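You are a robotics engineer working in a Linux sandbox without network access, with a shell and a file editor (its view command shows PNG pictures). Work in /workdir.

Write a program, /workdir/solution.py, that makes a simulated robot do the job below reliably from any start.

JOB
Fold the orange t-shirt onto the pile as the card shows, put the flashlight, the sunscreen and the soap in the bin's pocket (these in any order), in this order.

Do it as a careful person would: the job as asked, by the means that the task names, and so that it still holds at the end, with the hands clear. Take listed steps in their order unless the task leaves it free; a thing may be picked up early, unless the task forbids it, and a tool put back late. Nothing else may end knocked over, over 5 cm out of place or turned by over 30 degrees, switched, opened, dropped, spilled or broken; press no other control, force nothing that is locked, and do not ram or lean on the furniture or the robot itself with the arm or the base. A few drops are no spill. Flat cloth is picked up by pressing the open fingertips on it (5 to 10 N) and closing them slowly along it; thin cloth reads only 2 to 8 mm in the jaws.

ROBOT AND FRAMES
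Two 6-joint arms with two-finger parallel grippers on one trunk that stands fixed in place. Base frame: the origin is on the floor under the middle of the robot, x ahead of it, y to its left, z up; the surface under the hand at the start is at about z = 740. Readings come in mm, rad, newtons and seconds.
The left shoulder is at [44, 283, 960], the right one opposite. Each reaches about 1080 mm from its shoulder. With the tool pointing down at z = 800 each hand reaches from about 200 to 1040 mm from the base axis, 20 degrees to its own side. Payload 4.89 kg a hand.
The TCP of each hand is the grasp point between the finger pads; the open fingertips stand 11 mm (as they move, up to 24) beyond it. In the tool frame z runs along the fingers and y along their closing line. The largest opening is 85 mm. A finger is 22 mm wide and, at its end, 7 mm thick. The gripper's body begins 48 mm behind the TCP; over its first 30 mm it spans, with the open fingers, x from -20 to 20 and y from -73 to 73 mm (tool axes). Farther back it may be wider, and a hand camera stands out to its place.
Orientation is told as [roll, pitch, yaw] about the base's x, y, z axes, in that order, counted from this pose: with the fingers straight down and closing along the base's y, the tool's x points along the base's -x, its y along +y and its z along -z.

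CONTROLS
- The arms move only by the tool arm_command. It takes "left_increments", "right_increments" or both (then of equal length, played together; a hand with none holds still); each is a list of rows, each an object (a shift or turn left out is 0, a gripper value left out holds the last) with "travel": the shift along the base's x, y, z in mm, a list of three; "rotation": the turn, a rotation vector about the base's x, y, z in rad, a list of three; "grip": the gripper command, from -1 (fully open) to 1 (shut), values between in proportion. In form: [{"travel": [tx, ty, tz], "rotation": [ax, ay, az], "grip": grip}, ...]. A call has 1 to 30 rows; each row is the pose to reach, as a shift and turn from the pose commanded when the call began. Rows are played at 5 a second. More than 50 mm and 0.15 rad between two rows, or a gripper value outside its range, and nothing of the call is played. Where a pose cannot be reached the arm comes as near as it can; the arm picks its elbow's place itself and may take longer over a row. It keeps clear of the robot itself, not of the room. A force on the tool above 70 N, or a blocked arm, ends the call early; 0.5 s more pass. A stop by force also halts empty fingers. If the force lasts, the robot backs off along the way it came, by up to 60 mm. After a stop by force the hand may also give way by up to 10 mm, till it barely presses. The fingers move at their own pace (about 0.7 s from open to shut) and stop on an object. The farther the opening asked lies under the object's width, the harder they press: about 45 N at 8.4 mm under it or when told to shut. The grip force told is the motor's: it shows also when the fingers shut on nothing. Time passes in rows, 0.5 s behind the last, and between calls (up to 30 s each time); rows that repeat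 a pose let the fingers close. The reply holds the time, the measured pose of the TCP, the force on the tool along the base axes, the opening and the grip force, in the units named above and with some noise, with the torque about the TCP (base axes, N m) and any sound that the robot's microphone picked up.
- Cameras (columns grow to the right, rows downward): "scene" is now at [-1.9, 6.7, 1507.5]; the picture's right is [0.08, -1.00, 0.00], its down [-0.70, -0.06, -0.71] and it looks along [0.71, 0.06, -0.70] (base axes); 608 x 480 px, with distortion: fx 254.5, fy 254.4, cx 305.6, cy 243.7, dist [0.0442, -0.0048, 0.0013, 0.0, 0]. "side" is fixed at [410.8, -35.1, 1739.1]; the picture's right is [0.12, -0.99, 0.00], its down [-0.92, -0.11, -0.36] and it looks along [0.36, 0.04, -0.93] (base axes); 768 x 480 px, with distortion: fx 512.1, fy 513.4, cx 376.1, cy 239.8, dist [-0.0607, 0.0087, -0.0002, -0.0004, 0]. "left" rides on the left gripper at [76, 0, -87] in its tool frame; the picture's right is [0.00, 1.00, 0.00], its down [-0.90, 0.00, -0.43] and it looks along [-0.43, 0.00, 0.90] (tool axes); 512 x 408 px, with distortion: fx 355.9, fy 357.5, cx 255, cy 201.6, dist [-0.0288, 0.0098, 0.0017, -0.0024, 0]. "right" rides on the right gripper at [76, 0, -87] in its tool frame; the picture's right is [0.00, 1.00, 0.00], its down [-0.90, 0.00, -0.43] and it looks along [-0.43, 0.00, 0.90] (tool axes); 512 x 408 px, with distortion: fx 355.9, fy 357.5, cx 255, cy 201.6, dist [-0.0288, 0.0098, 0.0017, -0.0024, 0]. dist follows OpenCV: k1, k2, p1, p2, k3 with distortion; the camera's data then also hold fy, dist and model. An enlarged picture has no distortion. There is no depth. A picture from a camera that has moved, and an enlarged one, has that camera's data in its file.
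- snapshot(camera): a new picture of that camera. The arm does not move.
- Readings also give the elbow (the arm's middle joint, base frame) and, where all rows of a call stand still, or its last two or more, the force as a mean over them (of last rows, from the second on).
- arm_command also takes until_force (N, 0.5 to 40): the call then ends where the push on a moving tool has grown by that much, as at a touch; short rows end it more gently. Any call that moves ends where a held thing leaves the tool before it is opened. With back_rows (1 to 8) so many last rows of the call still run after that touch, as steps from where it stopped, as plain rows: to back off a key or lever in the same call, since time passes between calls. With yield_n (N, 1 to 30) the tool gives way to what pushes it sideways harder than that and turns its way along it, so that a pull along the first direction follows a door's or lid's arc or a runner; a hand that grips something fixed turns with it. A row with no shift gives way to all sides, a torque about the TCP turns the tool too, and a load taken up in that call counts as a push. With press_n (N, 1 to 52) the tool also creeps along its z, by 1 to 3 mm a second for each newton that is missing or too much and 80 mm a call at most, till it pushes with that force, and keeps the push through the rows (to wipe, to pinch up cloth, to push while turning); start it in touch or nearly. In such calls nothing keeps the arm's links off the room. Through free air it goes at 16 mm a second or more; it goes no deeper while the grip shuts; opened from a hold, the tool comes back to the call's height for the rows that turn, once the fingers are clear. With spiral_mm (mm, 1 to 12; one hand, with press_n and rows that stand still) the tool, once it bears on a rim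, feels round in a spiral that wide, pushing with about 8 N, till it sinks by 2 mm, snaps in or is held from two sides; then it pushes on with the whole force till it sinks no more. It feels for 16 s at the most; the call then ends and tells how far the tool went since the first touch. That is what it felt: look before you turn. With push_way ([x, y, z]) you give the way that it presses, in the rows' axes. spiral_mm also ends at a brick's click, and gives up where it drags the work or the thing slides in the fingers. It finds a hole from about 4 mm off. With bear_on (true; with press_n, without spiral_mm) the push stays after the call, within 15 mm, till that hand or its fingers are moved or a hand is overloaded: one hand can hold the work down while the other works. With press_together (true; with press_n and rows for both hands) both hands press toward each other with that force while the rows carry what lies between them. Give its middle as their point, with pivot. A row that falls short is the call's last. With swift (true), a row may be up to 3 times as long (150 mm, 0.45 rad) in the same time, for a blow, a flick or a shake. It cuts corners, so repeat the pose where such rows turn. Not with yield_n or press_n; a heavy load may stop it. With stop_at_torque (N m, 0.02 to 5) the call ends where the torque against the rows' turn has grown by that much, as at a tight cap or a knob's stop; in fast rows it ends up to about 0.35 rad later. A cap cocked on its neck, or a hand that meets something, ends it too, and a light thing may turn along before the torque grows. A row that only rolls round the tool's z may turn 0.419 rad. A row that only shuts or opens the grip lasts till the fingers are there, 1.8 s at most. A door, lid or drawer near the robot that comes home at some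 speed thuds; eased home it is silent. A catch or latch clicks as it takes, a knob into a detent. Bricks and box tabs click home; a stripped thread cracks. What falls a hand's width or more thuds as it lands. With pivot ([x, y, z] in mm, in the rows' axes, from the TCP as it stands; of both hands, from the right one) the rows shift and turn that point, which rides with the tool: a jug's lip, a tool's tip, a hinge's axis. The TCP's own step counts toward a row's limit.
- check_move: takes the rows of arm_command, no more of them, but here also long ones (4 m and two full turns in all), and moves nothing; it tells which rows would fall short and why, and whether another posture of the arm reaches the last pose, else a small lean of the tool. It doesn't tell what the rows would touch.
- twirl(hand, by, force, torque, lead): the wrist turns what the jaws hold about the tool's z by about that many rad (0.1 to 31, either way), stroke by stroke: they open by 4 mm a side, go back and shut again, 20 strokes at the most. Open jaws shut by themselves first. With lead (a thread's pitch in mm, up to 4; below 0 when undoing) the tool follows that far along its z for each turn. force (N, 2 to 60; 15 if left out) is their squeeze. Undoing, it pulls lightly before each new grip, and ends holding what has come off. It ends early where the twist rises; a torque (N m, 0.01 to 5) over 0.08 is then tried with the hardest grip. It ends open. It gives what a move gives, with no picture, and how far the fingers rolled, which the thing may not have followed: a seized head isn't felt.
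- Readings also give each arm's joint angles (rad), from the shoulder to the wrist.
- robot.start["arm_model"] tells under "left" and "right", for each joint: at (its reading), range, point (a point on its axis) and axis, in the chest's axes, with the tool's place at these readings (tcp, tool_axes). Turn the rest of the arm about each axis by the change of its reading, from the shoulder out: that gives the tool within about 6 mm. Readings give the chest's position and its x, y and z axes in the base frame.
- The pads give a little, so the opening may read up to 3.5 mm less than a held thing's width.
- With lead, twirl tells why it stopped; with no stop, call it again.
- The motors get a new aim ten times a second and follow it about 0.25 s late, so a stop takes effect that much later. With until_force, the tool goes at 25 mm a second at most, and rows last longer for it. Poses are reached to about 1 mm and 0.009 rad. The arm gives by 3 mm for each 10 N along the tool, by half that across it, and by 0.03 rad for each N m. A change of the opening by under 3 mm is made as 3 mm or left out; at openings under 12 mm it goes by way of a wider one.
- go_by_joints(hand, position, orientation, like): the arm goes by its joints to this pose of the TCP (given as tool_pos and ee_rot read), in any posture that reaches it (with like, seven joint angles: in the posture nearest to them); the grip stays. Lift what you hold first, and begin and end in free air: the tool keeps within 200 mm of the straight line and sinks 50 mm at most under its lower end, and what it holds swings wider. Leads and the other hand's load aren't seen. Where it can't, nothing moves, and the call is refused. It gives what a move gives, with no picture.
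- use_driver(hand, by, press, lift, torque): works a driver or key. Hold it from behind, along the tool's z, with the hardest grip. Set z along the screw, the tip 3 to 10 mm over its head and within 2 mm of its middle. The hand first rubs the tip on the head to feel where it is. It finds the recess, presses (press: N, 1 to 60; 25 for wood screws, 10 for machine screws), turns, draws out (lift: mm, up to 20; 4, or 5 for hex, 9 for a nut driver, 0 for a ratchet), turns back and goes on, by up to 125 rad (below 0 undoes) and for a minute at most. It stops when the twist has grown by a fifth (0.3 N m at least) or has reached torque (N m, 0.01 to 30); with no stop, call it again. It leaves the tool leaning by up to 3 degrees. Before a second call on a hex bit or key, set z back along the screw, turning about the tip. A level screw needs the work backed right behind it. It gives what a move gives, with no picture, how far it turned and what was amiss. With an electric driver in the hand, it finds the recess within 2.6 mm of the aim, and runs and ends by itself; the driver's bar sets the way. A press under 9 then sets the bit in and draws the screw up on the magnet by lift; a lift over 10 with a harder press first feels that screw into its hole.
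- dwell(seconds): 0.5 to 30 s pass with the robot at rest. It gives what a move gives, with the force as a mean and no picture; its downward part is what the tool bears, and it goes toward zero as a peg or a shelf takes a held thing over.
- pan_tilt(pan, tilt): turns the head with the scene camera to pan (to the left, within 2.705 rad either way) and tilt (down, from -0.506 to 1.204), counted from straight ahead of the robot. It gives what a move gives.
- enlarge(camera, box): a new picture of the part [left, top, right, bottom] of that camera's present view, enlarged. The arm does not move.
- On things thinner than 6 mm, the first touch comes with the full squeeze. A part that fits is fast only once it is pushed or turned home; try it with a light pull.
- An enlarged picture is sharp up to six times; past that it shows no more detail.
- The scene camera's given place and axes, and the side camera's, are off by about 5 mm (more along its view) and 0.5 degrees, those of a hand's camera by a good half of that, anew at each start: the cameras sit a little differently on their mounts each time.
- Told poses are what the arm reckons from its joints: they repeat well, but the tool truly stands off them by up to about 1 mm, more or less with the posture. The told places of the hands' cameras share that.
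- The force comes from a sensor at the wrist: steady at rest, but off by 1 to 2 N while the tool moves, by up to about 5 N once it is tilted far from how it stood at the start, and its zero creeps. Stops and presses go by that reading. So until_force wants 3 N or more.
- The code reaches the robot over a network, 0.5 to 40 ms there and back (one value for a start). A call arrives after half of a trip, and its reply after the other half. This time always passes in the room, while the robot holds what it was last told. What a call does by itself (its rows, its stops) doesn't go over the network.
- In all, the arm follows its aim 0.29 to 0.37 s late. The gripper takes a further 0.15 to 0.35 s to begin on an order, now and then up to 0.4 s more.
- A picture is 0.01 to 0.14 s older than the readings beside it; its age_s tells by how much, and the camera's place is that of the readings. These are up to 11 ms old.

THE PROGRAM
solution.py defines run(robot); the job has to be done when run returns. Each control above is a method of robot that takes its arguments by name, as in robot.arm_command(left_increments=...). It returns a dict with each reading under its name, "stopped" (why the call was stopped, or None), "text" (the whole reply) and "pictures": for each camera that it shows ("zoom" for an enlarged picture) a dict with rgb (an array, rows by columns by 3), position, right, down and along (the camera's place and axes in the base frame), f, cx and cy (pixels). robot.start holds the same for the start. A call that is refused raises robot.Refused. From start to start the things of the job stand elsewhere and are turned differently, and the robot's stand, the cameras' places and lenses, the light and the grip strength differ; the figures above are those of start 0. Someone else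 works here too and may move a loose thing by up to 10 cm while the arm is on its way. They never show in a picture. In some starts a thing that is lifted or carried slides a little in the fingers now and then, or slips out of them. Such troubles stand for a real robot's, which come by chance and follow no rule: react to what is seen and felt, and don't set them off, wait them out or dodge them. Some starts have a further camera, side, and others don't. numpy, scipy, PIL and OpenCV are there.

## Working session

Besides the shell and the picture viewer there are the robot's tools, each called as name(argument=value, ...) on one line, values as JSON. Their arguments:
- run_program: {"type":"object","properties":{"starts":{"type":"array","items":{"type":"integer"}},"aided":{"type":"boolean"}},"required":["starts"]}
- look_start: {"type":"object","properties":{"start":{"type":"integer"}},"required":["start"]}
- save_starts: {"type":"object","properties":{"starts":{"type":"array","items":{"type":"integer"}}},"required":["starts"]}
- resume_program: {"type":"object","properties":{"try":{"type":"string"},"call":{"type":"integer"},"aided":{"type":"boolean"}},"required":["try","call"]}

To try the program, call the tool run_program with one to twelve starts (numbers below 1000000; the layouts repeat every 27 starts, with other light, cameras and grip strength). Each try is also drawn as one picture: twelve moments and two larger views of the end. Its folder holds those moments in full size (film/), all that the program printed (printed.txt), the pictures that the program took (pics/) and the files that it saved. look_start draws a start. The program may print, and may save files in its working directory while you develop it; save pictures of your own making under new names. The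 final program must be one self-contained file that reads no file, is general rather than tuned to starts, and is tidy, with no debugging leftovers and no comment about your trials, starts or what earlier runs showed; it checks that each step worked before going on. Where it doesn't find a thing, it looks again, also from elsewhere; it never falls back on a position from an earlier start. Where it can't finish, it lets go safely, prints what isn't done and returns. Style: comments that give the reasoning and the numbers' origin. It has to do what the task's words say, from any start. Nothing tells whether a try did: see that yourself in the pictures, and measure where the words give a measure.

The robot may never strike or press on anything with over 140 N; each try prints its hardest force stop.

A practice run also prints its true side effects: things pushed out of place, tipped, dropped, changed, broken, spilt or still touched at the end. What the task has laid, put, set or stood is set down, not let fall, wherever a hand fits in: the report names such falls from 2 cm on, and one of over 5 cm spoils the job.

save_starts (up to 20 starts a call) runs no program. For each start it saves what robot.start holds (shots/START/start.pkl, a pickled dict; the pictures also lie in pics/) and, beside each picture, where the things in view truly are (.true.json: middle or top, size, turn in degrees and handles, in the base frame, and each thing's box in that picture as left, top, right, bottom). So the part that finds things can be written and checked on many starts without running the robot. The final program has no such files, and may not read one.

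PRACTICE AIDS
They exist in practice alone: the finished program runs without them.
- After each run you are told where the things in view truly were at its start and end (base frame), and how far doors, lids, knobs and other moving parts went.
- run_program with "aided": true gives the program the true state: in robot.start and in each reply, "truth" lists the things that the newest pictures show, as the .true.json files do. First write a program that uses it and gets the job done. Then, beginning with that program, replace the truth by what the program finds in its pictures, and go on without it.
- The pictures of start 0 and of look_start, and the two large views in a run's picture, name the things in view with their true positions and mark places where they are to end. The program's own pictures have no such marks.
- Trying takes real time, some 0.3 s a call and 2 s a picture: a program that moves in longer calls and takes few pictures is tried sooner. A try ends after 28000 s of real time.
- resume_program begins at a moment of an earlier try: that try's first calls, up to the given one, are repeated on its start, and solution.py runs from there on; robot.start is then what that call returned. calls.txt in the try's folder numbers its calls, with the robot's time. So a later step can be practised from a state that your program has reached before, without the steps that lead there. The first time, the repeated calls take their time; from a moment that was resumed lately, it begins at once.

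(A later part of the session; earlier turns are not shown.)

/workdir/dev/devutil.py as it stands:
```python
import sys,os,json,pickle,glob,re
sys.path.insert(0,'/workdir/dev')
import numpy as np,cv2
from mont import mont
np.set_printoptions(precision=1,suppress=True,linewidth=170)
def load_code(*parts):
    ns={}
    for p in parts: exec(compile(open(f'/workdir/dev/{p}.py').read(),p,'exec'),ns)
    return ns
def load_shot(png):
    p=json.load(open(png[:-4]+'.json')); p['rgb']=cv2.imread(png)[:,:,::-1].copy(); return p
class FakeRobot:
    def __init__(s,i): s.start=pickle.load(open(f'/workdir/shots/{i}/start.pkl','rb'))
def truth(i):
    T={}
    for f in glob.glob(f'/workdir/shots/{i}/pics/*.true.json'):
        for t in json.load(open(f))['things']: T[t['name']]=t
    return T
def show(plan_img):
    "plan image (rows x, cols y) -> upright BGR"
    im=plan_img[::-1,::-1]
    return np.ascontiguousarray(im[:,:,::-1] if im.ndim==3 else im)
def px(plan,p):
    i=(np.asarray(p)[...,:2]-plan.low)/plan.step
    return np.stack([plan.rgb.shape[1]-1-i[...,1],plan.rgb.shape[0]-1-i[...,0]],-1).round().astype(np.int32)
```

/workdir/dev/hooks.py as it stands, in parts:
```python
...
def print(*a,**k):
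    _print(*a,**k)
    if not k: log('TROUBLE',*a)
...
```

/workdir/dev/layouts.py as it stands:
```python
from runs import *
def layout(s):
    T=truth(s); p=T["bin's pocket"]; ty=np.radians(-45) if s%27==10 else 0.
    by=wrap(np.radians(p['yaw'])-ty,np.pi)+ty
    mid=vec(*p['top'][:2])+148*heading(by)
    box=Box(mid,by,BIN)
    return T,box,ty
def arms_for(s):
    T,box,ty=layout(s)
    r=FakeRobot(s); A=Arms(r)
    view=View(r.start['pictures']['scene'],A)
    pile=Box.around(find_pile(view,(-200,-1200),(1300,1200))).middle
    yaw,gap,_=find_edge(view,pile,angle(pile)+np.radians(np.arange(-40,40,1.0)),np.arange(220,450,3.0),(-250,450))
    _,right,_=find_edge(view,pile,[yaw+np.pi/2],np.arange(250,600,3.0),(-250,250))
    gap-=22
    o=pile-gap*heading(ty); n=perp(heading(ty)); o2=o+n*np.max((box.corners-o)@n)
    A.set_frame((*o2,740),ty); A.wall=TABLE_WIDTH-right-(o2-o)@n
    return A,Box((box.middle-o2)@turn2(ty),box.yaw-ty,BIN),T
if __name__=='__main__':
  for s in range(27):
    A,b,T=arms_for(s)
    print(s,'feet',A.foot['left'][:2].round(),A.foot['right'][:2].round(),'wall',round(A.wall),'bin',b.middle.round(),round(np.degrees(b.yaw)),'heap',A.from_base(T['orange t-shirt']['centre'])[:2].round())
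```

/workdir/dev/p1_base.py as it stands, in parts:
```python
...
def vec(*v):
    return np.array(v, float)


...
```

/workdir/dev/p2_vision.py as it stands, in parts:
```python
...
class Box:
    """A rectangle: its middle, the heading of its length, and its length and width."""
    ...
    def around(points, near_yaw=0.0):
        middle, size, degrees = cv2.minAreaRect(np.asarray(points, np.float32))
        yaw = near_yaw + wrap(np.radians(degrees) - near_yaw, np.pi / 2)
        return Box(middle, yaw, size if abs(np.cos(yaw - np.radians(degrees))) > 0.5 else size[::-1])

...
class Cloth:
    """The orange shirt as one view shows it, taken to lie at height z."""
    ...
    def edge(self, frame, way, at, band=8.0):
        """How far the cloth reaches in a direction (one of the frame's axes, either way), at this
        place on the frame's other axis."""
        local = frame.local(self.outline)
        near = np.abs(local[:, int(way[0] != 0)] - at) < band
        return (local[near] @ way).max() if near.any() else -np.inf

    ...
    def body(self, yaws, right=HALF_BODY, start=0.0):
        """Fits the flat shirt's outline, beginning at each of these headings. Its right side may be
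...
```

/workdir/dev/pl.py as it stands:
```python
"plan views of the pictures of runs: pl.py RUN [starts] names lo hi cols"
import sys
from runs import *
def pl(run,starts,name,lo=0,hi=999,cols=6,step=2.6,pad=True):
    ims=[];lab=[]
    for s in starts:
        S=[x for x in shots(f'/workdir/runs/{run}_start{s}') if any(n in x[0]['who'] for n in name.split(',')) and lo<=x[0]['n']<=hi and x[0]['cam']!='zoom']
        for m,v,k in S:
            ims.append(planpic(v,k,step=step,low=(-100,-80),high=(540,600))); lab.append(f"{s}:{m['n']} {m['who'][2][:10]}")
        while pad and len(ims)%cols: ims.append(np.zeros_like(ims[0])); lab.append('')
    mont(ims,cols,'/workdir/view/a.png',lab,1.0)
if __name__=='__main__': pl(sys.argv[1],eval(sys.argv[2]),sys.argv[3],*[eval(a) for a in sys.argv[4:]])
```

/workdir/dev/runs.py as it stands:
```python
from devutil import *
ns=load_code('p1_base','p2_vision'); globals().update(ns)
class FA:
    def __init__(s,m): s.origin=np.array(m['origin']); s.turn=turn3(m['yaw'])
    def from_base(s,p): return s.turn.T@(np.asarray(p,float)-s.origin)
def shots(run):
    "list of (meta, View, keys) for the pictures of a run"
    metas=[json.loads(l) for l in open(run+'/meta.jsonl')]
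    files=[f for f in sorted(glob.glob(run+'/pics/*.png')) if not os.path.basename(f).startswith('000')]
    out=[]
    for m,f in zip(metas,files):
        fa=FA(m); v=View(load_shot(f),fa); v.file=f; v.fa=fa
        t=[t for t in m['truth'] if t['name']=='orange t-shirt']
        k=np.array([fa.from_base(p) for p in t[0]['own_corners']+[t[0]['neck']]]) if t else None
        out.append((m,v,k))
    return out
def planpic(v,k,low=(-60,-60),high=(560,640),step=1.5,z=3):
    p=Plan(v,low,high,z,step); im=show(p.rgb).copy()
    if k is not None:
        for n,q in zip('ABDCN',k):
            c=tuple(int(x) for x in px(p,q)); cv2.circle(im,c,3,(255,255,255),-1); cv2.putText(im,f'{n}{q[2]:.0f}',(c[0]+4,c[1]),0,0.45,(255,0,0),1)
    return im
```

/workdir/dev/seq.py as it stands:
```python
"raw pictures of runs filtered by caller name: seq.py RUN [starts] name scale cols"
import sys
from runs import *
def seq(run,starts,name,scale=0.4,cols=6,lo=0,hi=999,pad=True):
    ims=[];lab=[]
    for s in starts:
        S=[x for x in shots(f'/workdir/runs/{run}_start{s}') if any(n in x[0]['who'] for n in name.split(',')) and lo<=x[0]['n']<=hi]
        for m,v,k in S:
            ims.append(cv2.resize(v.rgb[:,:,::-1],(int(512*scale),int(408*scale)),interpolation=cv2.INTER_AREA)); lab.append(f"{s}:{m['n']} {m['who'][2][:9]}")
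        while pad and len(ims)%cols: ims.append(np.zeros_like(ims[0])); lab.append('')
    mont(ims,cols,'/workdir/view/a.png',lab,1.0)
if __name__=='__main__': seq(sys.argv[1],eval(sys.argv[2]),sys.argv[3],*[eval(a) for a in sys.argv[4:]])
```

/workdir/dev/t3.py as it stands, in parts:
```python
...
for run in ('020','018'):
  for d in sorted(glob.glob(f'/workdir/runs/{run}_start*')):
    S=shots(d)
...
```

View /workdir/view/a.png

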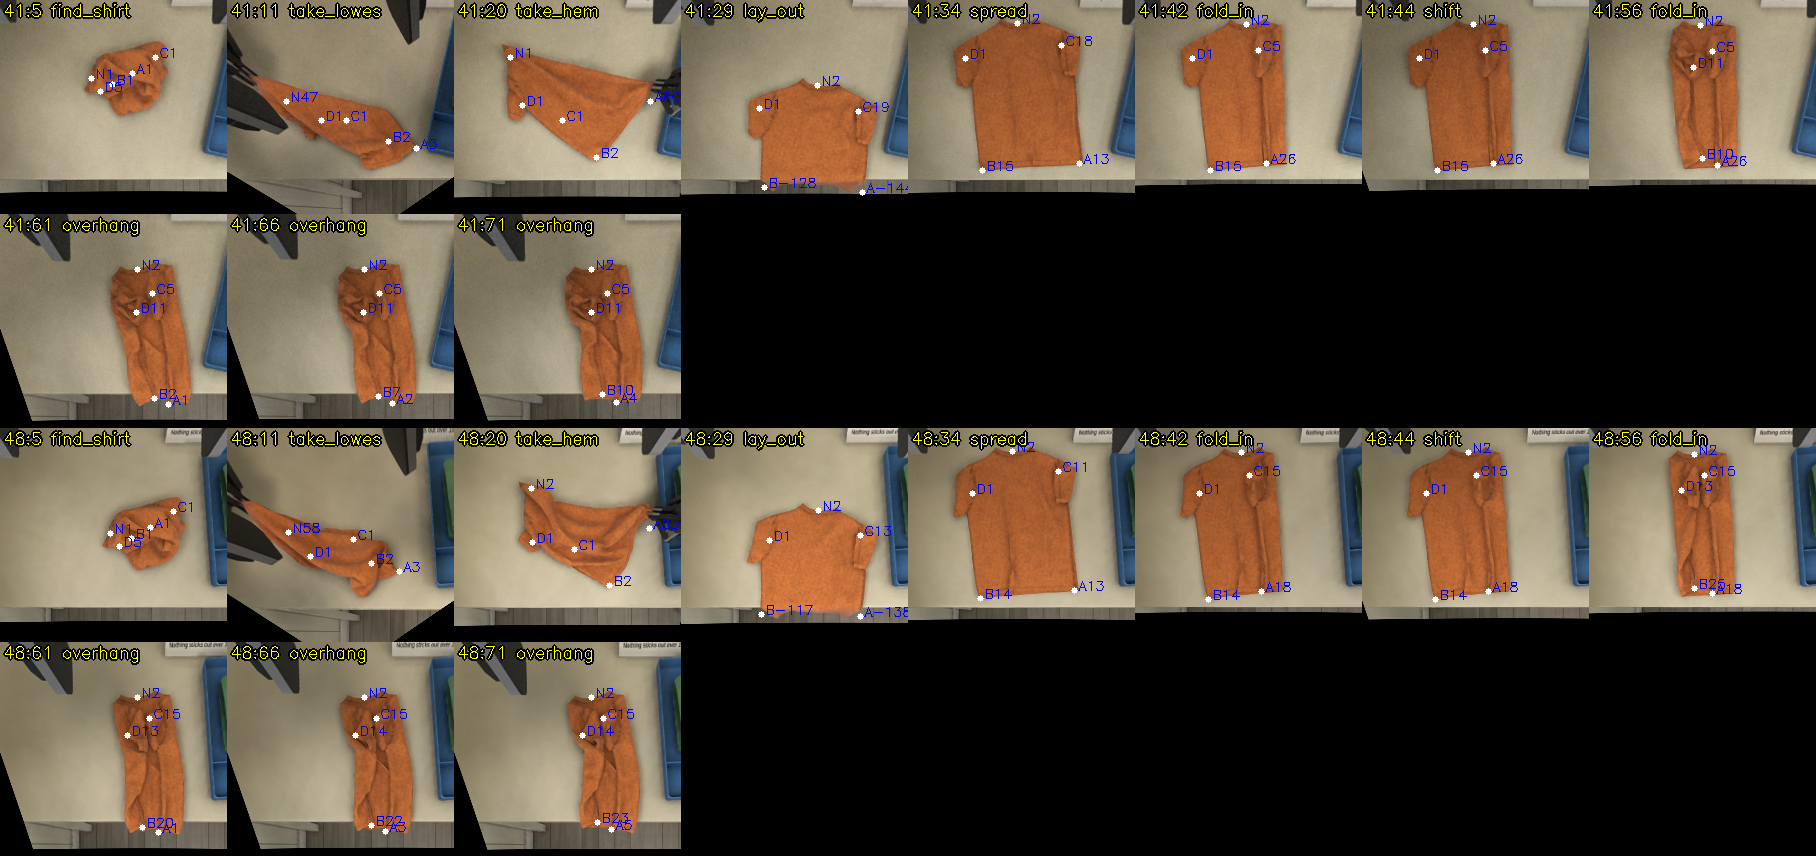

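```bash
cd /workdir/dev; sed -n 38,94p ../runs/022_start46/log.txt | cut -c1-200; python3 pl.py 022 "[46]" spread,shift,fold_in,overhang 0 75 8 3.0; cat sh.py | cut -c1-250; grep -n "body" ../runs/022_start4[18]/log.txt | head -12
```

```text
[25] arm_ carry<lay_out<spread real=722 t=52.1 L[388. 295. 430.] y-1.0 l0.60 F[-0.5  1.3 -1.7] w2.3 R[320.  50. 429.] y0.5 l1.20 F[ 0.8  2.  -0.4] w2.8
[26] arm_ carry<lay_out<spread real=775 t=56.6 L[-70. 337.  14.] y-0.8 l0.01 F[ 1.  -0.1  0. ] w2.3 R[-70.  82.  15.] y0.8 l0.01 F[0.5 0.1 0.1] w2.8
[27] arm_ let_go<lay_out<spread real=798 t=58.8 L[-70. 337.  60.] y-0.8 l0.01 F[ 0.  -0.2  0. ] w50.4 R[-70.  82.  60.] y0.8 l0.00 F[ 0.  -0.1  0.1] w49.9
[28] arm_ travel<travel<look real=811 t=61.0 L[ 50. 230. 513.] y-0.0 l0.06 F[-0.   0.1  0. ] w85.1 R[ -36. -559.  400.] y0.0 l0.01 F[-0.   0.2  0.4] w49.9
[29] snap picture<look<lay_out real=812 t=61.0
   TRUTH [[-39.0, 98.0, -82.0], [-5.0, 341.0, -80.0], [228.0, 371.0, 1.0], [256.0, 110.0, 16.0], [335.0, 198.0, 2.0]] 0.68 28.0
  body [-91.2 241. ] -0.13 fit15 0.81 fit30 1.00 print False area 104036.0
[30] arm_ travel<travel<slide real=817 t=63.4 L[311. 188.  15.] y-0.0 l0.49 F[-0.   1.6 -0.8] w85.1
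[31] arm_ touch<slide<<genexpr> real=830 t=65.1 L[312. 188.  -5.] y-0.0 l0.49 F[-0.4  1.5  0.5] w85.1 STOP touch
[32] arm_ slide<<genexpr><lay_out real=859 t=68.2 L[450. 274.  33.] y0.1 l0.50 F[-0.   1.4 -1.5] w85.1
[33] arm_ travel<travel<look real=861 t=70.3 L[ 56. 270. 513.] y0.0 l0.07 F[ 0.4  0.2 -0.2] w85.1
[34] snap picture<look<spread real=863 t=70.3
   TRUTH [[59.0, 109.0, 7.0], [26.0, 354.0, 2.0], [316.0, 424.0, 1.0], [399.0, 184.0, 15.0], [468.0, 287.0, 2.0]] 0.82 25.0
  lie 124852.0 (array([ 42.6, 217.4]), 0.13)
  body [ 46.9 221.9] 0.15 fit15 0.95 fit30 1.00 print False area 124852.0
[35] arm_ travel<travel<pinch real=869 t=73.3 L[386. 124.  15.] y0.1 l0.26 F[-0.4  0.7 -0.9] w30.4 R[ 84. 101.  13.] y0.1 l0.10 F[0.1 0.2 0.4] w29.9
[36] arm_ touch<pinch<turn_in real=882 t=74.7 R[ 85. 102.   4.] y0.1 l0.10 F[-0.1 -0.   2.1] w29.9 STOP touch
[37] arm_ touch<pinch<turn_in real=895 t=76.1 L[386. 124.   5.] y0.1 l0.26 F[-0.   0.6  1.4] w30.4 STOP touch
[38] arm_ pinch<turn_in<fold_side real=911 t=77.5 L[385. 124.   5.] y0.1 l0.26 F[-0.5  0.9  2.9] w2.8 R[ 84. 102.   5.] y0.1 l0.10 F[-0.1  0.8  3.6] w2.1
[39] arm_ carry<turn_in<fold_side real=935 t=79.7 L[369. 232.  12.] y0.1 l0.25 F[-0.1  0.6  1.6] w2.8 R[ 75. 166.  11.] y0.1 l0.23 F[ 0.4 -0.2  0.8] w2.1
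[40] arm_ let_go<turn_in<fold_side real=955 t=82.2 L[368. 238.  56.] y0.1 l0.25 F[ 0.3  0.7 -0.8] w49.9 R[ 75. 172.  56.] y0.1 l0.23 F[0.2 0.  0.1] w49.9
[41] arm_ travel<travel<look real=958 t=84.9 L[ 85. 255. 513.] y-0.0 l0.06 F[ 0.3  0.3 -0.1] w84.9 R[ -36. -558.  400.] y0.0 l0.01 F[0.2 0.  0.2] w49.9
[42] snap picture<look<fold_in real=959 t=84.9
   TRUTH [[53.0, 158.0, 12.0], [23.0, 348.0, 2.0], [316.0, 424.0, 1.0], [401.0, 205.0, 6.0], [465.0, 282.0, 2.0]] 0.73 33.0
[43] arm_ travel<travel<pinch real=965 t=87.1 L[ 79. 109.  12.] y0.1 l0.00 F[ 0.6  0.4 -0.3] w30.4
[44] arm_ touch<pinch<turn_in real=975 t=88.4 L[ 79. 109.   2.] y0.1 l0.01 F[-0.   0.3  2.8] w30.4 STOP touch
[45] arm_ pinch<turn_in<fold_side real=990 t=89.8 L[ 79. 110.   2.] y0.1 l0.01 F[0.3 0.9 4.2] w2.3
[46] arm_ carry<turn_in<fold_side real=1011 t=92.1 L[ 73. 158.  11.] y0.1 l0.00 F[ 0.6 -0.1  1.1] w2.3
[47] arm_ let_go<turn_in<fold_side real=1026 t=94.3 L[ 72. 163.  56.] y0.1 l0.00 F[ 0.6  0.2 -0.2] w50.4
[48] arm_ travel<travel<look real=1028 t=96.1 L[ 85. 254. 513.] y0.0 l0.06 F[0.2 0.4 0. ] w85.1
[49] snap picture<look<fold_in real=1029 t=96.1
   TRUTH [[58.0, 178.0, 14.0], [20.0, 339.0, 2.0], [316.0, 424.0, 1.0], [401.0, 205.0, 7.0], [464.0, 282.0, 2.0]] 0.71 33.0
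[50] arm_ travel<travel<pinch real=1033 t=98.2 L[158. 128.  12.] y0.1 l0.01 F[ 0.6 -0.1  0.5] w30.4
[51] arm_ touch<pinch<turn_in real=1045 t=99.5 L[158. 129.   3.] y0.1 l0.01 F[0.2 0.5 2.5] w30.4 STOP touch
[52] arm_ pinch<turn_in<fold_side real=1064 t=101.1 L[158. 129.   3.] y0.1 l0.01 F[0.7 0.4 3. ] w2.3
[53] arm_ carry<turn_in<fold_side real=1087 t=103.3 L[153. 161.  11.] y0.1 l0.01 F[0.2 0.3 1. ] w2.3
[54] arm_ let_go<turn_in<fold_side real=1105 t=105.6 L[152. 168.  55.] y0.1 l0.00 F[ 0.2  0.4 -0.1] w50.4
[55] arm_ travel<travel<look real=1108 t=107.4 L[ 85. 254. 514.] y0.0 l0.06 F[ 0.5  0.2 -0.1] w85.1
[56] snap picture<look<fold_in real=1109 t=107.4
   TRUTH [[56.0, 170.0, 15.0], [19.0, 334.0, 2.0], [316.0, 424.0, 1.0], [401.0, 205.0, 7.0], [464.0, 282.0, 2.0]] 0.72 33.0
[57] arm_ travel<travel<pinch real=1113 t=109.5 L[142. 121.  12.] y0.1 l0.00 F[0.7 0.7 0.1] w30.4
[58] arm_ touch<pinch<turn_in real=1124 t=110.8 L[142. 122.   3.] y0.1 l0.00 F[0.3 0.4 2.5] w30.4 STOP touch
[59] arm_ pinch<turn_in<fold_side real=1136 t=112.2 L[142. 122.   3.] y0.1 l0.00 F[-0.3  0.7  3.2] w2.3
[60] arm_ carry<turn_in<fold_side real=1160 t=114.4 L[137. 163.  11.] y0.1 l0.00 F[0.5 0.  1.5] w2.3
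[61] arm_ let_go<turn_in<fold_side real=1183 t=116.9 L[136. 170.  56.] y0.2 l0.00 F[ 0.3  0.5 -0.8] w50.4
[62] arm_ travel<travel<look real=1185 t=118.7 L[ 85. 255. 514.] y0.0 l0.07 F[ 0.5  0.4 -0.2] w85.1
[63] snap picture<look<fold_in real=1187 t=118.7
   TRUTH [[56.0, 168.0, 17.0], [18.0, 323.0, 2.0], [311.0, 421.0, 1.0], [401.0, 203.0, 7.0], [462.0, 282.0, 2.0]] 0.7 33.0
[64] arm_ travel<travel<pinch real=1192 t=120.8 L[ 79. 119.  12.] y0.1 l0.00 F[0.6 0.  0.2] w29.7
[65] arm_ touch<pinch<turn_in real=1202 t=122.1 L[ 79. 119.   3.] y0.1 l0.00 F[-0.   0.3  2.7] w29.7 STOP touch
[66] arm_ pinch<turn_in<fold_side real=1213 t=123.5 L[ 78. 120.   4.] y0.1 l0.00 F[-0.   0.3  2.9] w3.2
[67] arm_ carry<turn_in<fold_side real=1236 t=125.7 L[ 74. 148.  11.] y0.1 l0.00 F[ 0.7 -0.2  0.8] w3.2
[68] arm_ let_go<turn_in<fold_side real=1253 t=128.1 L[ 73. 154.  56.] y0.1 l0.01 F[ 0.4  0.5 -0.2] w49.9
[69] arm_ travel<travel<look real=1255 t=129.9 L[ 84. 255. 514.] y0.0 l0.06 F[ 0.2  0.2 -0.1] w85.1
[70] snap picture<look<fold_in real=1256 t=129.9
   TRUTH [[57.0, 188.0, 18.0], [17.0, 318.0, 2.0], [311.0, 421.0, 1.0], [401.0, 203.0, 7.0], [462.0, 282.0, 2.0]] 0.7 33.0
TROUBLE the sides will not stay in; starting again
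from dry import *
import layouts
for s in (7,13,14,17,21,22,24,0,6):
    ns=load(); Box=ns['Box']; A0,b,T=layouts.arms_for(s)
    r=Robot(s,None); w=ns['Job'](r); A=w.arms; A.set_frame(A0.origin,A0.yaw); A.wall=A0.wall; w.bin=Box(b.middle,b.yaw,ns['BIN'])
    out=[]
    for fr in (Box((51,224),0.1),Box((37,224),0.1),Box((37,210),0.13),Box((37,240),0.05)):
        o=[]
        for spots in ([(52,-57),(330,-20)],[(42,-62),(330,-20)],[(42,-62),(350,0)]):
            steps=[fr.towards(Box((22,122)),t) for t in np.linspace(0,1,5)]; yaws=np.array([q.yaw for q in steps])
            R=w.press_paths('right',[q.place(spots[0]) for q in steps],yaws,np.pi/2,0); L=w.press_paths('left',[q.place(spots[1]) for q in steps],yaws,np.pi/2,0)
            ok=next(((rr,l) for rr in R[:16] for l in L[::2] if all(A.room('left',l[k].moved(dz=a),rr[k].moved(dz=bb))>8 for k,a,bb in ((0,22,0),(0,0,0),(0,65,65),(-1,0,0)))),None)
            o.append('%3d:%s'%(len(R),'y%4.1f l%.1f'%(ok[0][0].yaw,np.linalg.norm(ok[0][0].lean)) if ok else '    no    '))
        out.append(' '.join(o[:2]))
    print('%2d'%s,' | '.join(out))
../runs/022_start41/log.txt:44:  body [-143.9  221.2] -0.09 fit15 0.98 fit30 1.00 print False area 99308.0
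../runs/022_start41/log.txt:52:  body [ 39.1 232.1] 0.07 fit15 1.00 fit30 1.00 print False area 139108.0
../runs/022_start41/log.txt:65:  body [ 39.9 234.5] 0.07 fit15 1.00 fit30 1.00 print False area 111268.0
../runs/022_start41/log.txt:281:  body [-156.8  255. ] -0.14 fit15 0.57 fit30 0.81 print False area 90840.0
../runs/022_start41/log.txt:327:  body [-176.3  215.4] -0.09 fit15 0.83 fit30 0.90 print False area 81204.0
../runs/022_start41/log.txt:335:  body [ 37.5 241.1] 0.03 fit15 0.97 fit30 1.00 print False area 129616.0
../runs/022_start41/log.txt:348:  body [ 38.1 239.1] 0.03 fit15 0.98 fit30 1.00 print False area 106764.0
../runs/022_start48/log.txt:44:  body [-134.1  220. ] -0.08 fit15 1.00 fit30 1.00 print False area 99408.0
../runs/022_start48/log.txt:52:  body [ 41.7 243. ] 0.09 fit15 1.00 fit30 1.00 print False area 134420.0
../runs/022_start48/log.txt:65:  body [ 41.4 242.5] 0.08 fit15 1.00 fit30 1.00 print False area 107028.0
../runs/022_start48/log.txt:242:  body [-156.6  253. ] -0.08 fit15 0.48 fit30 0.69 print False area 65252.0
```

View /workdir/view/a.png

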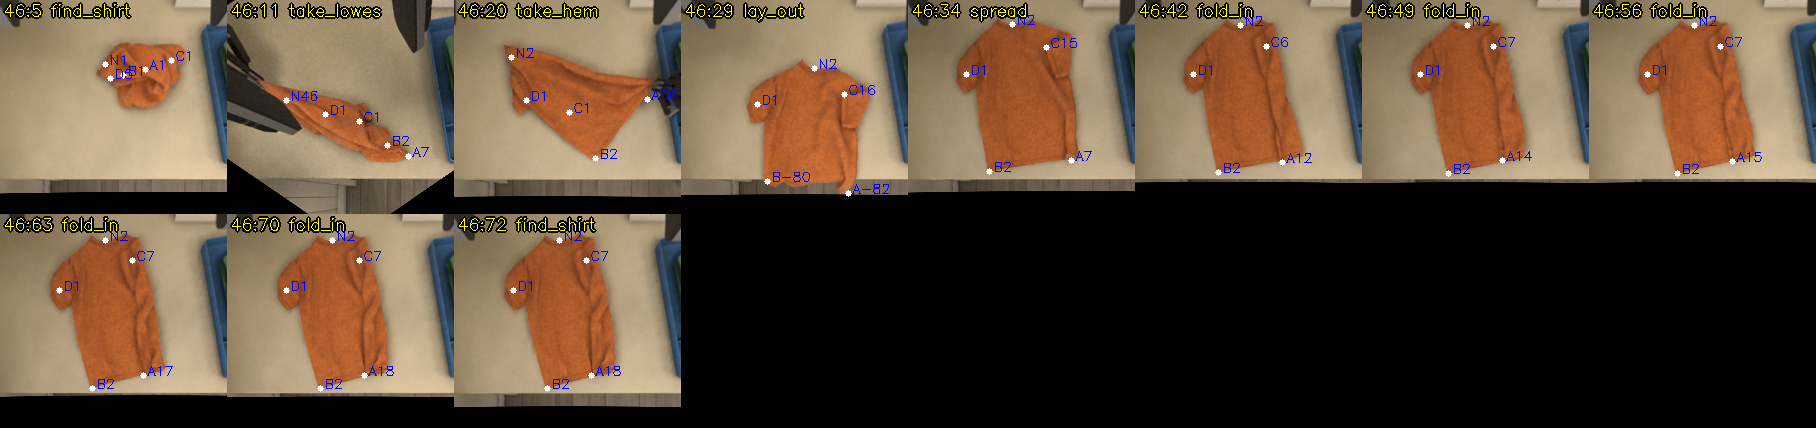

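```bash
cd /workdir/dev; cat runs.py | cut -c1-220; cat > wd.py <<'EOF'
"width of each spread, and what came of it"
import sys,glob,re
from runs import *
for run in sys.argv[1:]:
  for d in sorted(glob.glob(f'/workdir/runs/{run}_start*'),key=lambda d:int(d.split('start')[1])):
    try: S=shots(d)
    except Exception as e: continue
    for i,(m,v,k) in enumerate(S):
        if m['who'][1:3]!=['look','spread']: continue
        c=Cloth(v); 
        if c.print_shows or c.area<100000: print(d[14:],m['n'],'bad',c.area); continue
        f,ins=c.body([-0.2,0,0.2])
        w=[[round(c.edge(f,vec(0,s),a)) for s in (1,-1)] for a in (25,110,200)]
        nxt=[]
        for m2,v2,k2 in S[i+1:]:
            n=m2['who'][2]
            if n not in('fold_in','shift'): nxt.append(n[:8]); break
            nxt.append(n[0]); last=v2
        sz=Box.around(Cloth(last,5).outline,0).size.round() if 'f' in nxt else ''
        print(d[14:],m['n'],'area',int(c.area/1000),f.middle.round(),round(f.yaw,2),w,[sum(x) for x in w],''.join(nxt),sz)
EOF
python3 wd.py 020 021 022 2>&1 | cut -c1-200
```

```text
from devutil import *
ns=load_code('p1_base','p2_vision'); globals().update(ns)
class FA:
    def __init__(s,m): s.origin=np.array(m['origin']); s.turn=turn3(m['yaw'])
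    def from_base(s,p): return s.turn.T@(np.asarray(p,float)-s.origin)
def shots(run):
    "list of (meta, View, keys) for the pictures of a run"
    metas=[json.loads(l) for l in open(run+'/meta.jsonl')]
    files=[f for f in sorted(glob.glob(run+'/pics/*.png')) if not os.path.basename(f).startswith('000')]
    out=[]
    for m,f in zip(metas,files):
        fa=FA(m); v=View(load_shot(f),fa); v.file=f; v.fa=fa
        t=[t for t in m['truth'] if t['name']=='orange t-shirt']
        k=np.array([fa.from_base(p) for p in t[0]['own_corners']+[t[0]['neck']]]) if t else None
        out.append((m,v,k))
    return out
def planpic(v,k,low=(-60,-60),high=(560,640),step=1.5,z=3):
    p=Plan(v,low,high,z,step); im=show(p.rgb).copy()
    if k is not None:
        for n,q in zip('ABDCN',k):
            c=tuple(int(x) for x in px(p,q)); cv2.circle(im,c,3,(255,255,255),-1); cv2.putText(im,f'{n}{q[2]:.0f}',(c[0]+4,c[1]),0,0.45,(255,0,0),1)
    return im
020_start0 34 area 137 [ 22. 259.] -0.09 [[152, 158], [154, 156], [153, 152]] [310, 310, 305] fsfoverhang [442. 192.]
020_start1 34 area 128 [ 25. 257.] -0.03 [[142, 150], [144, 146], [148, 144]] [292, 290, 292] fffsfoverhang [435. 181.]
020_start2 34 area 138 [ 33. 250.] -0.04 [[154, 155], [153, 153], [157, 154]] [309, 306, 311] fsfoverhang [431. 171.]
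020_start3 34 area 142 [ 23. 271.] -0.07 [[153, 168], [155, 167], [154, 163]] [321, 322, 317] fsfoverhang [440. 174.]
020_start5 34 area 137 [ 24. 255.] -0.06 [[153, 156], [158, 157], [160, 154]] [309, 315, 314] fsfoverhang [440. 178.]
020_start5 158 bad 136084.0
020_start6 34 area 135 [ 23. 254.] -0.08 [[154, 159], [155, 159], [155, 156]] [313, 314, 311] fsfoverhang [436. 175.]
020_start7 34 area 128 [ 29. 251.] -0.06 [[152, 153], [152, 153], [151, 149]] [305, 305, 300] fsfoverhang [422. 184.]
020_start11 34 area 137 [ 28. 249.] 0.01 [[153, 155], [154, 154], [154, 154]] [308, 308, 308] fsfoverhang [441. 174.]
020_start11 148 area 131 [ 27. 235.] 0.03 [[141, 146], [144, 147], [149, 151]] [287, 291, 300] fsfoverhang [442. 174.]
020_start12 34 area 142 [ 27. 258.] -0.01 [[153, 156], [154, 155], [155, 154]] [309, 309, 309] fsfoverhang [436. 173.]
020_start14 34 area 144 [ 23. 263.] -0.14 [[157, 157], [159, 156], [161, 156]] [314, 315, 317] fsffoverhang [429. 193.]
020_start14 166 area 138 [ -1. 299.] -0.09 [[143, 226], [156, 240], [163, 228]] [369, 396, 391] find_thi 
020_start17 34 area 138 [ 28. 249.] 0.01 [[155, 154], [151, 153], [158, 154]] [309, 304, 312] fsffoverhang [421. 178.]
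020_start21 34 area 135 [ 31. 253.] -0.02 [[155, 159], [157, 157], [156, 154]] [314, 314, 310] fsfind_shi [424. 295.]
021_start0 35 area 143 [ 29. 247.] -0.03 [[154, 165], [157, 164], [158, 163]] [319, 321, 321] fsfoverhang [442. 181.]
021_start0 149 bad 125088.0
021_start0 184 area 122 [ 27. 264.] -0.09 [[146, 142], [149, 141], [148, 138]] [288, 290, 286] fsffoverhang [432. 190.]
021_start1 35 area 135 [ 29. 251.] -0.04 [[154, 163], [156, 159], [156, 157]] [317, 315, 313] fsfoverhang [434. 179.]
021_start1 149 bad 90632.0
021_start1 184 bad 124968.0
021_start1 232 area 123 [ 47. 288.] -0.26 [[158, 81], [149, 191], [152, 186]] [239, 340, 338] lay_out 
021_start1 250 area 130 [ 40. 206.] 0.11 [[173, 117], [202, 180], [156, 164]] [290, 382, 320] lay_out 
021_start1 268 area 128 [ 69. 254.] -0.06 [[206, 157], [184, 175], [152, 147]] [363, 359, 299]  
021_start2 35 area 141 [ 32. 246.] -0.04 [[153, 155], [155, 154], [156, 155]] [308, 309, 311] fsfoverhang [434. 171.]
021_start2 225 bad 131472.0
021_start3 35 area 147 [ 36. 251.] -0.01 [[155, 157], [158, 158], [159, 157]] [312, 316, 316] sfsfoverhang [442. 184.]
021_start3 186 area 118 [ 17. 223.] 0.05 [[167, 159], [156, 169], [175, 174]] [326, 325, 349] find_shi 
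021_start3 232 bad 96160.0
021_start5 35 area 147 [ 29. 257.] -0.01 [[157, 163], [156, 162], [159, 159]] [320, 318, 318] fsfoverhang [440. 172.]
021_start5 147 bad 120436.0
021_start5 227 bad 126920.0
021_start6 35 area 135 [ 24. 258.] -0.1 [[151, 157], [154, 154], [152, 151]] [308, 308, 303] fsfoverhang [434. 176.]
021_start6 154 area 122 [ 22. 239.] -0.02 [[161, 139], [149, 181], [151, 181]] [300, 330, 332] lay_out 
021_start6 172 area 121 [ 16. 238.] -0.01 [[164, 96], [147, 166], [151, 177]] [260, 313, 328] lay_out 
021_start6 190 area 123 [ 19. 235.] -0.01 [[167, 99], [146, 154], [153, 158]] [266, 300, 311]  
021_start7 35 area 134 [ 13. 269.] -0.19 [[148, 155], [153, 153], [154, 152]] [303, 306, 306] ffsfoverhang [432. 170.]
021_start7 202 bad 67172.0
021_start11 35 area 139 [ 20. 248.] 0.01 [[150, 154], [151, 153], [153, 152]] [304, 304, 305] sfsfoverhang [438. 182.]
021_start11 174 bad 118296.0
021_start11 205 bad 86356.0
021_start12 35 area 134 [ 28. 244.] 0.02 [[150, 152], [153, 155], [153, 151]] [302, 308, 304] fsfoverhang [436. 172.]
021_start12 153 bad 131608.0
021_start12 220 area 133 [ 10. 227.] 0.01 [[213, 151], [224, 152], [225, 153]] [364, 376, 378]  
021_start14 35 area 133 [ 23. 298.] -0.31 [[138, 153], [146, 151], [155, 148]] [291, 297, 303] ffsfoverhang [439. 197.]
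021_start14 238 bad 139320.0
021_start17 35 area 135 [ 19. 269.] -0.09 [[150, 156], [153, 156], [155, 151]] [306, 309, 306] fsfoverhang [436. 187.]
021_start17 187 area 113 [ 18. 244.] -0.03 [[129, 154], [181, 154], [219, 157]] [283, 335, 376] find_shi 
021_start17 275 bad 140628.0
021_start21 35 area 121 [ 35. 281.] -0.27 [[149, 151], [152, 151], [151, 130]] [300, 303, 281] fsfoverhang [436. 183.]
021_start21 173 area 110 [ 32. 198.] 0.24 [[147, 151], [169, 156], [188, 152]] [298, 325, 340] find_shi 
021_start21 206 area 116 [ 27. 227.] 0.0 [[143, 143], [163, 153], [187, 157]] [286, 316, 344]  
022_start40 34 area 134 [ 49. 233.] 0.12 [[151, 156], [156, 154], [157, 154]] [307, 310, 311] fsfoverhang [439. 185.]
022_start41 34 area 139 [ 39. 232.] 0.07 [[152, 157], [155, 154], [157, 152]] [309, 309, 309] fsfoverhang [441. 203.]
022_start41 190 area 139 [ 63. 255.] 0.12 [[147, 222], [152, 241], [156, 240]] [369, 393, 396] find_shi 
022_start41 222 area 129 [ 37. 241.] 0.03 [[140, 148], [146, 151], [150, 146]] [288, 297, 296] fsfoverhang [434. 181.]
022_start42 34 area 133 [ 42. 231.] 0.12 [[151, 156], [153, 153], [152, 150]] [307, 306, 302] fsfoverhang [434. 176.]
022_start43 34 area 138 [ 43. 242.] 0.08 [[156, 161], [156, 161], [157, 158]] [317, 317, 315] fsfoverhang [433. 180.]
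022_start45 34 area 132 [ 46. 231.] 0.15 [[152, 153], [154, 155], [155, 154]] [305, 309, 309] ffsfoverhang [436. 176.]
022_start46 34 area 124 [ 47. 222.] 0.15 [[139, 138], [142, 145], [141, 147]] [277, 287, 288] ffffffind_shi [442. 300.]
022_start46 122 bad 97320.0
022_start46 222 bad 101656.0
022_start47 34 area 130 [ 50. 223.] 0.11 [[154, 156], [152, 154], [153, 153]] [310, 306, 306] fsfoverhang [432. 194.]
022_start48 34 area 134 [ 42. 243.] 0.09 [[149, 155], [153, 152], [154, 150]] [304, 305, 304] fsfoverhang [436. 180.]
022_start48 183 bad 95196.0
022_start49 34 area 146 [ 42. 235.] 0.07 [[154, 166], [156, 164], [159, 160]] [320, 320, 319] fffsfoverhang [435. 176.]
022_start51 34 area 137 [ 47. 233.] 0.11 [[153, 162], [155, 159], [156, 158]] [315, 314, 314] ffsfoverhang [437. 173.]
022_start52 34 area 135 [ 42. 235.] 0.07 [[152, 157], [154, 155], [156, 151]] [309, 309, 307] fsfoverhang [442. 180.]
022_start53 34 area 136 [ 43. 230.] 0.1 [[153, 161], [154, 157], [156, 153]] [314, 311, 309] fsfoverhang [438. 182.]
```

```bash
cd /workdir/dev; n=$(grep -n -m1 "misfit" ../runs/022_start52/log.txt | cut -d: -f1); tail -n +$n ../runs/022_start52/log.txt | grep -v TRUTH | grep -v "  box" | cut -c1-170 | head -120
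```

```text
  misfit True
[111] arm_ travel<travel<look real=2337 t=216.6 L[ 16. 273. 399.] y-0.0 l0.00 F[ 0.6  0.1 -0.2] w85.2 R[  59. -290.  494.] y-0.0 l0.06 F[-0.1 -0.7  0.1] w85.2
[112] snap picture<look<find_things real=2338 t=216.6
  thing sunscreen [ 383.  -403.6] 9 94 0.87 [ 385.1 -402.1   47. ]
  thing soap [ 174.1 -383.7] 114 28 0.89 [ 175.1 -383.6   14. ]
  thing flashlight [ 235.1 -474.1] 9 30 0.87 [ 234.3 -475.4   15. ]
[113] arm_ travel<travel<put_away real=2340 t=219.3 R[ 385. -404.  144.] y0.2 l0.10 F[-0.2 -0.4 -0.4] w54.0
[114] snap picture<put_away<pack real=2342 t=219.3
  thing sunscreen [ 383.  -403.2] 12 94 0.9 [ 385.1 -402.1   47. ]
[115] arm_ put_away<pack<do real=2343 t=220.7 R[ 384. -403.  109.] y0.2 l0.10 F[ 0.  -0.8 -0.1] w54.0
[116] snap picture<put_away<pack real=2344 t=220.7
  thing sunscreen [ 383.9 -402.9] 12 94 0.93 [ 385.1 -402.1   47. ]
[117] arm_ put_away<pack<do real=2347 t=223.8 R[ 385. -403.   49.] y0.2 l0.10 F[-0.1 -0.7 -0.1] w54.0
[118] arm_ put_away<pack<do real=2348 t=225.0 R[ 385. -403.   49.] y0.2 l0.10 F[ 0.2 -0.7  0.4] w26.0
[119] arm_ put_away<pack<do real=2351 t=227.1 R[ 238. -369.  102.] y0.1 l0.10 F[ 0.1 -0.3  0.2] w14.0 STOP stopped in row 7 (right hand): the held thing left the tool; th
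TROUBLE the sunscreen is not in the fingers
[120] arm_ release<pack<do real=2352 t=228.3 R[ 239. -369.  102.] y0.1 l0.10 F[ 0.4 -0.6  0.2] w23.2
[121] arm_ release<pack<do real=2354 t=229.9 R[ 238. -369.  197.] y0.1 l0.10 F[ 0.5 -0.4 -0.1] w23.2
[122] arm_ travel<travel<look real=2355 t=231.6 R[  59. -290.  494.] y0.0 l0.06 F[ 0.1 -0.7  0.3] w85.2
[123] snap picture<look<find_things real=2356 t=231.6
  thing sunscreen [ 263.1 -387.1] 168 44 0.83 [ 255.1 -384.4   22. ]
  thing soap [ 138.6 -390.1] 90 28 0.89 [ 142.1 -389.6   14. ]
  thing flashlight [ 231.7 -473.8] 9 30 0.86 [ 234.3 -475.4   15. ]
[124] arm_ travel<travel<put_away real=2360 t=234.4 R[ 263. -387.  100.] y-0.2 l0.00 F[ 0.2 -0.1  0.4] w54.4
[125] snap picture<put_away<pack real=2361 t=234.4
  thing sunscreen [ 261.8 -386.6] 168 44 0.92 [ 255.1 -384.4   22. ]
  thing flashlight [ 233.6 -474.6] 6 30 0.9 [ 234.3 -475.4   15. ]
[126] arm_ put_away<pack<do real=2363 t=235.8 R[ 262. -387.   59.] y-0.2 l0.00 F[ 0.4 -0.2  0.2] w54.4
[127] snap picture<put_away<pack real=2364 t=235.8
  thing sunscreen [ 262.  -386.7] 168 44 0.91 [ 255.1 -384.4   22. ]
[128] arm_ put_away<pack<do real=2366 t=238.7 R[ 262. -387.    5.] y-0.2 l0.00 F[ 0.  -0.7  0.5] w54.4
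[129] arm_ put_away<pack<do real=2369 t=240.1 R[ 262. -387.    5.] y-0.2 l0.00 F[ 0.2 -0.5  0.6] w26.0
[130] arm_ put_away<pack<do real=2389 t=244.2 R[ 98. -80.  57.] y-1.7 l0.01 F[-0.4 -0.8 -0.9] w26.0
[131] arm_ put_away<pack<do real=2392 t=245.7 R[ 98. -80.  42.] y-1.7 l0.00 F[ 0.  -0.7  0.7] w26.0 STOP touch
[132] arm_ put_away<pack<do real=2400 t=249.1 R[ 262. -387.   57.] y-0.2 l0.01 F[-0.3 -0.  -0.6] w26.0
[133] arm_ put_away<pack<do real=2402 t=250.4 R[ 262. -387.   47.] y-0.2 l0.01 F[ 0.1 -0.2  0.8] w26.0 STOP touch
TROUBLE the sunscreen does not go into the pocket there
[134] arm_ release<pack<do real=2403 t=251.6 R[ 262. -387.   47.] y-0.2 l0.01 F[ 0.3 -0.3  0.4] w35.2
[135] arm_ release<pack<do real=2405 t=253.2 R[ 262. -387.  142.] y-0.2 l0.01 F[ 0.4 -0.2 -0.4] w35.2
[136] arm_ travel<travel<look real=2408 t=255.2 R[  59. -289.  494.] y0.0 l0.07 F[0.3 0.1 0. ] w84.8
[137] snap picture<look<find_things real=2409 t=255.2
  thing sunscreen [ 262.5 -388. ] 171 44 0.82 [ 253.1 -385.4   22. ]
  thing soap [ 209.4 -435.8] 18 28 0.91 [ 212.2 -433.5   14. ]
  thing flashlight [ 235.7 -474.1] 6 30 0.77 [ 234.3 -475.4   15. ]
[138] arm_ travel<travel<put_away real=2412 t=258.6 R[ 267. -390.  107.] y-0.2 l0.41 F[-0.6 -1.2  0.2] w44.8
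[139] snap picture<put_away<pack real=2413 t=258.6
  thing sunscreen [ 261.6 -388.1] 168 44 0.85 [ 253.1 -385.4   22. ]
  thing soap [ 223.6 -435.7] 18 28 0.59 [ 212.2 -433.5   14. ]
  thing flashlight [ 240.1 -476.1] 9 30 0.78 [ 234.3 -475.4   15. ]
[140] arm_ put_away<pack<do real=2415 t=260.3 R[ 266. -390.   59.] y-0.2 l0.41 F[ 0.2 -1.3  0.6] w44.8
[141] snap picture<put_away<pack real=2416 t=260.3
  thing sunscreen [ 261.3 -388.1] 168 44 0.83 [ 253.1 -385.4   22. ]
[142] arm_ put_away<pack<do real=2418 t=262.7 R[ 266. -390.   27.] y-0.2 l0.41 F[-0.8 -1.5  1.3] w44.8 STOP touch
TROUBLE the fingers met something beside the sunscreen
[143] arm_ release<pack<do real=2420 t=263.9 R[ 266. -390.   27.] y-0.2 l0.41 F[-0.8 -1.3  0.2] w54.0
[144] arm_ release<pack<do real=2421 t=265.5 R[ 266. -390.  123.] y-0.2 l0.41 F[ 0.  -1.6 -0.2] w54.0
[145] arm_ travel<travel<look real=2423 t=267.3 R[  58. -290.  494.] y-0.0 l0.07 F[-0.1 -0.6  0.6] w84.8
[146] snap picture<look<find_things real=2425 t=267.3
  thing sunscreen [ 262.7 -388.5] 171 44 0.82 [ 253.1 -385.4   22. ]
  thing soap [ 210.  -436.6] 15 28 0.91 [ 212.2 -433.5   14. ]
  thing flashlight [ 235.7 -475.2] 9 30 0.78 [ 234.3 -475.4   15. ]
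[147] arm_ travel<travel<put_away real=2428 t=270.7 R[ 267. -391.  107.] y-0.2 l0.41 F[ 0.  -1.2  0.3] w44.4
[148] snap picture<put_away<pack real=2429 t=270.7
  thing sunscreen [ 261.2 -388.3] 168 44 0.85 [ 253.1 -385.4   22. ]
  thing soap [ 223.8 -435.7] 15 28 0.59 [ 212.2 -433.5   14. ]
  thing flashlight [ 240.4 -475.5] 6 30 0.78 [ 234.3 -475.4   15. ]
TROUBLE no hand can get at the sunscreen
[149] arm_ release<pack<do real=2431 t=272.2 R[ 267. -391.  107.] y-0.2 l0.41 F[ 0.  -1.3  0.1] w53.2
[150] arm_ release<pack<do real=2433 t=273.9 R[ 267. -391.  202.] y-0.2 l0.41 F[ 0.3 -1.   0.1] w53.2
[151] arm_ travel<travel<look real=2434 t=275.7 R[  58. -290.  494.] y-0.0 l0.06 F[ 0.  -0.5  0.2] w85.2
[152] snap picture<look<find_things real=2435 t=275.7
  thing sunscreen [ 261.  -388.3] 171 44 0.82 [ 253.1 -385.4   22. ]
  thing soap [ 208.1 -436.6] 15 28 0.91 [ 212.2 -433.5   14. ]
  thing flashlight [ 233.2 -474.5] 12 30 0.78 [ 234.3 -475.4   15. ]
[153] arm_ travel<travel<put_away real=2440 t=279.1 R[ 266. -391.  107.] y-0.2 l0.41 F[-0.4 -1.2  0.5] w44.0
[154] snap picture<put_away<pack real=2441 t=279.1
  thing sunscreen [ 261.6 -388.1] 168 44 0.85 [ 253.1 -385.4   22. ]
  thing soap [ 223.1 -435.7] 9 28 0.61 [ 212.2 -433.5   14. ]
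  thing flashlight [ 239.6 -475.9] 9 30 0.78 [ 234.3 -475.4   15. ]
[155] arm_ put_away<pack<do real=2444 t=280.8 R[ 266. -390.   59.] y-0.2 l0.41 F[-0.6 -0.8  0.2] w44.0
[156] snap picture<put_away<pack real=2445 t=280.8
  thing sunscreen [ 261.2 -387.9] 168 44 0.82 [ 253.1 -385.4   22. ]
[157] arm_ put_away<pack<do real=2447 t=283.1 R[ 266. -390.   28.] y-0.2 l0.41 F[-0.3 -1.2  1.6] w44.4 STOP touch
TROUBLE the fingers met something beside the sunscreen
[158] arm_ release<pack<do real=2449 t=284.1 R[ 266. -390.   28.] y-0.2 l0.41 F[-0.1 -1.2  0.7] w53.2
[159] arm_ release<pack<do real=2451 t=285.8 R[ 266. -390.  122.] y-0.2 l0.41 F[-0.6 -1.   0. ] w53.2
[160] arm_ travel<travel<look real=2452 t=287.7 R[  59. -291.  494.] y-0.0 l0.07 F[ 0.3 -0.2 -0.3] w85.2
[161] snap picture<look<find_things real=2453 t=287.7
  thing sunscreen [ 262.9 -388.3] 171 44 0.83 [ 253.1 -385.4   22. ]
  thing soap [ 209.7 -436.3] 15 28 0.91 [ 212.2 -433.5   14. ]
  thing flashlight [ 234.9 -474.7] 9 30 0.79 [ 234.3 -475.4   15. ]
[162] arm_ travel<travel<put_away real=2457 t=291.1 R[ 267. -391.  107.] y-0.2 l0.42 F[-0.5 -1.1  0.8] w44.4
[163] snap picture<put_away<pack real=2458 t=291.1
  thing sunscreen [ 261.6 -388.3] 168 44 0.85 [ 253.1 -385.4   22. ]
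  thing soap [ 224.1 -436.1] 15 28 0.59 [ 212.2 -433.5   14. ]
  thing flashlight [ 240.7 -475.9] 9 30 0.79 [ 234.3 -475.4   15. ]
TROUBLE no hand can get at the sunscreen
[164] arm_ release<pack<do real=2460 t=292.6 R[ 267. -391.  107.] y-0.2 l0.42 F[-0.3 -1.3  0.7] w53.6
[165] arm_ release<pack<do real=2462 t=294.2 R[ 267. -390.  202.] y-0.2 l0.42 F[-0.2 -1.  -0.3] w53.6
[166] arm_ travel<travel<look real=2464 t=296.2 R[  59. -291.  494.] y-0.0 l0.07 F[ 0.1 -0.6 -0.5] w85.2
[167] snap picture<look<find_things real=2465 t=296.2
  thing sunscreen [ 262.4 -388.6] 171 44 0.82 [ 253.1 -385.4   22. ]
  thing soap [ 209.8 -436.6] 18 28 0.9 [ 212.2 -433.5   14. ]
  thing flashlight [ 235.3 -474.7] 9 30 0.79 [ 234.3 -475.4   15. ]
[168] arm_ travel<travel<put_away real=2470 t=299.5 R[ 267. -391.  107.] y-0.2 l0.42 F[-0.1 -1.2  0.4] w44.8
[169] snap picture<put_away<pack real=2471 t=299.5
  thing sunscreen [ 261.3 -388. ] 168 44 0.85 [ 253.1 -385.4   22. ]
  thing soap [ 223.4 -435.5] 15 28 0.59 [ 212.2 -433.5   14. ]
  thing flashlight [ 240.1 -475.7] 12 30 0.77 [ 234.3 -475.4   15. ]
TROUBLE no hand can get at the sunscreen
[170] arm_ release<pack<do real=2473 t=301.1 R[ 267. -391.  107.] y-0.2 l0.42 F[ 0.3 -1.1  0.3] w53.6
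[171] arm_ release<pack<do real=2475 t=302.6 R[ 267. -391.  202.] y-0.2 l0.42 F[-0.1 -1.5 -0.2] w53.6
[172] arm_ travel<travel<look real=2478 t=304.6 R[  59. -290.  494.] y-0.0 l0.07 F[-0.2 -0.7 -0.1] w85.2
[173] snap picture<look<find_things real=2479 t=304.6
  thing sunscreen [ 262.5 -388. ] 168 44 0.83 [ 253.1 -385.4   22. ]
  thing soap [ 209.4 -436. ] 18 28 0.91 [ 212.2 -433.5   14. ]
  thing flashlight [ 235.2 -474.8] 9 30 0.78 [ 234.3 -475.4   15. ]
[174] arm_ travel<travel<put_away real=2483 t=308.0 R[ 267. -391.  107.] y-0.2 l0.42 F[-0.3 -1.5  0.3] w44.4
[175] snap picture<put_away<pack real=2484 t=308.0
  thing sunscreen [ 261.4 -387.9] 171 44 0.85 [ 253.1 -385.4   22. ]
```

```bash
cd /workdir/dev; python3 seq.py 022 "[52]" find_things,put_away 0.6 6 0 175
```

```text
(no output)
```

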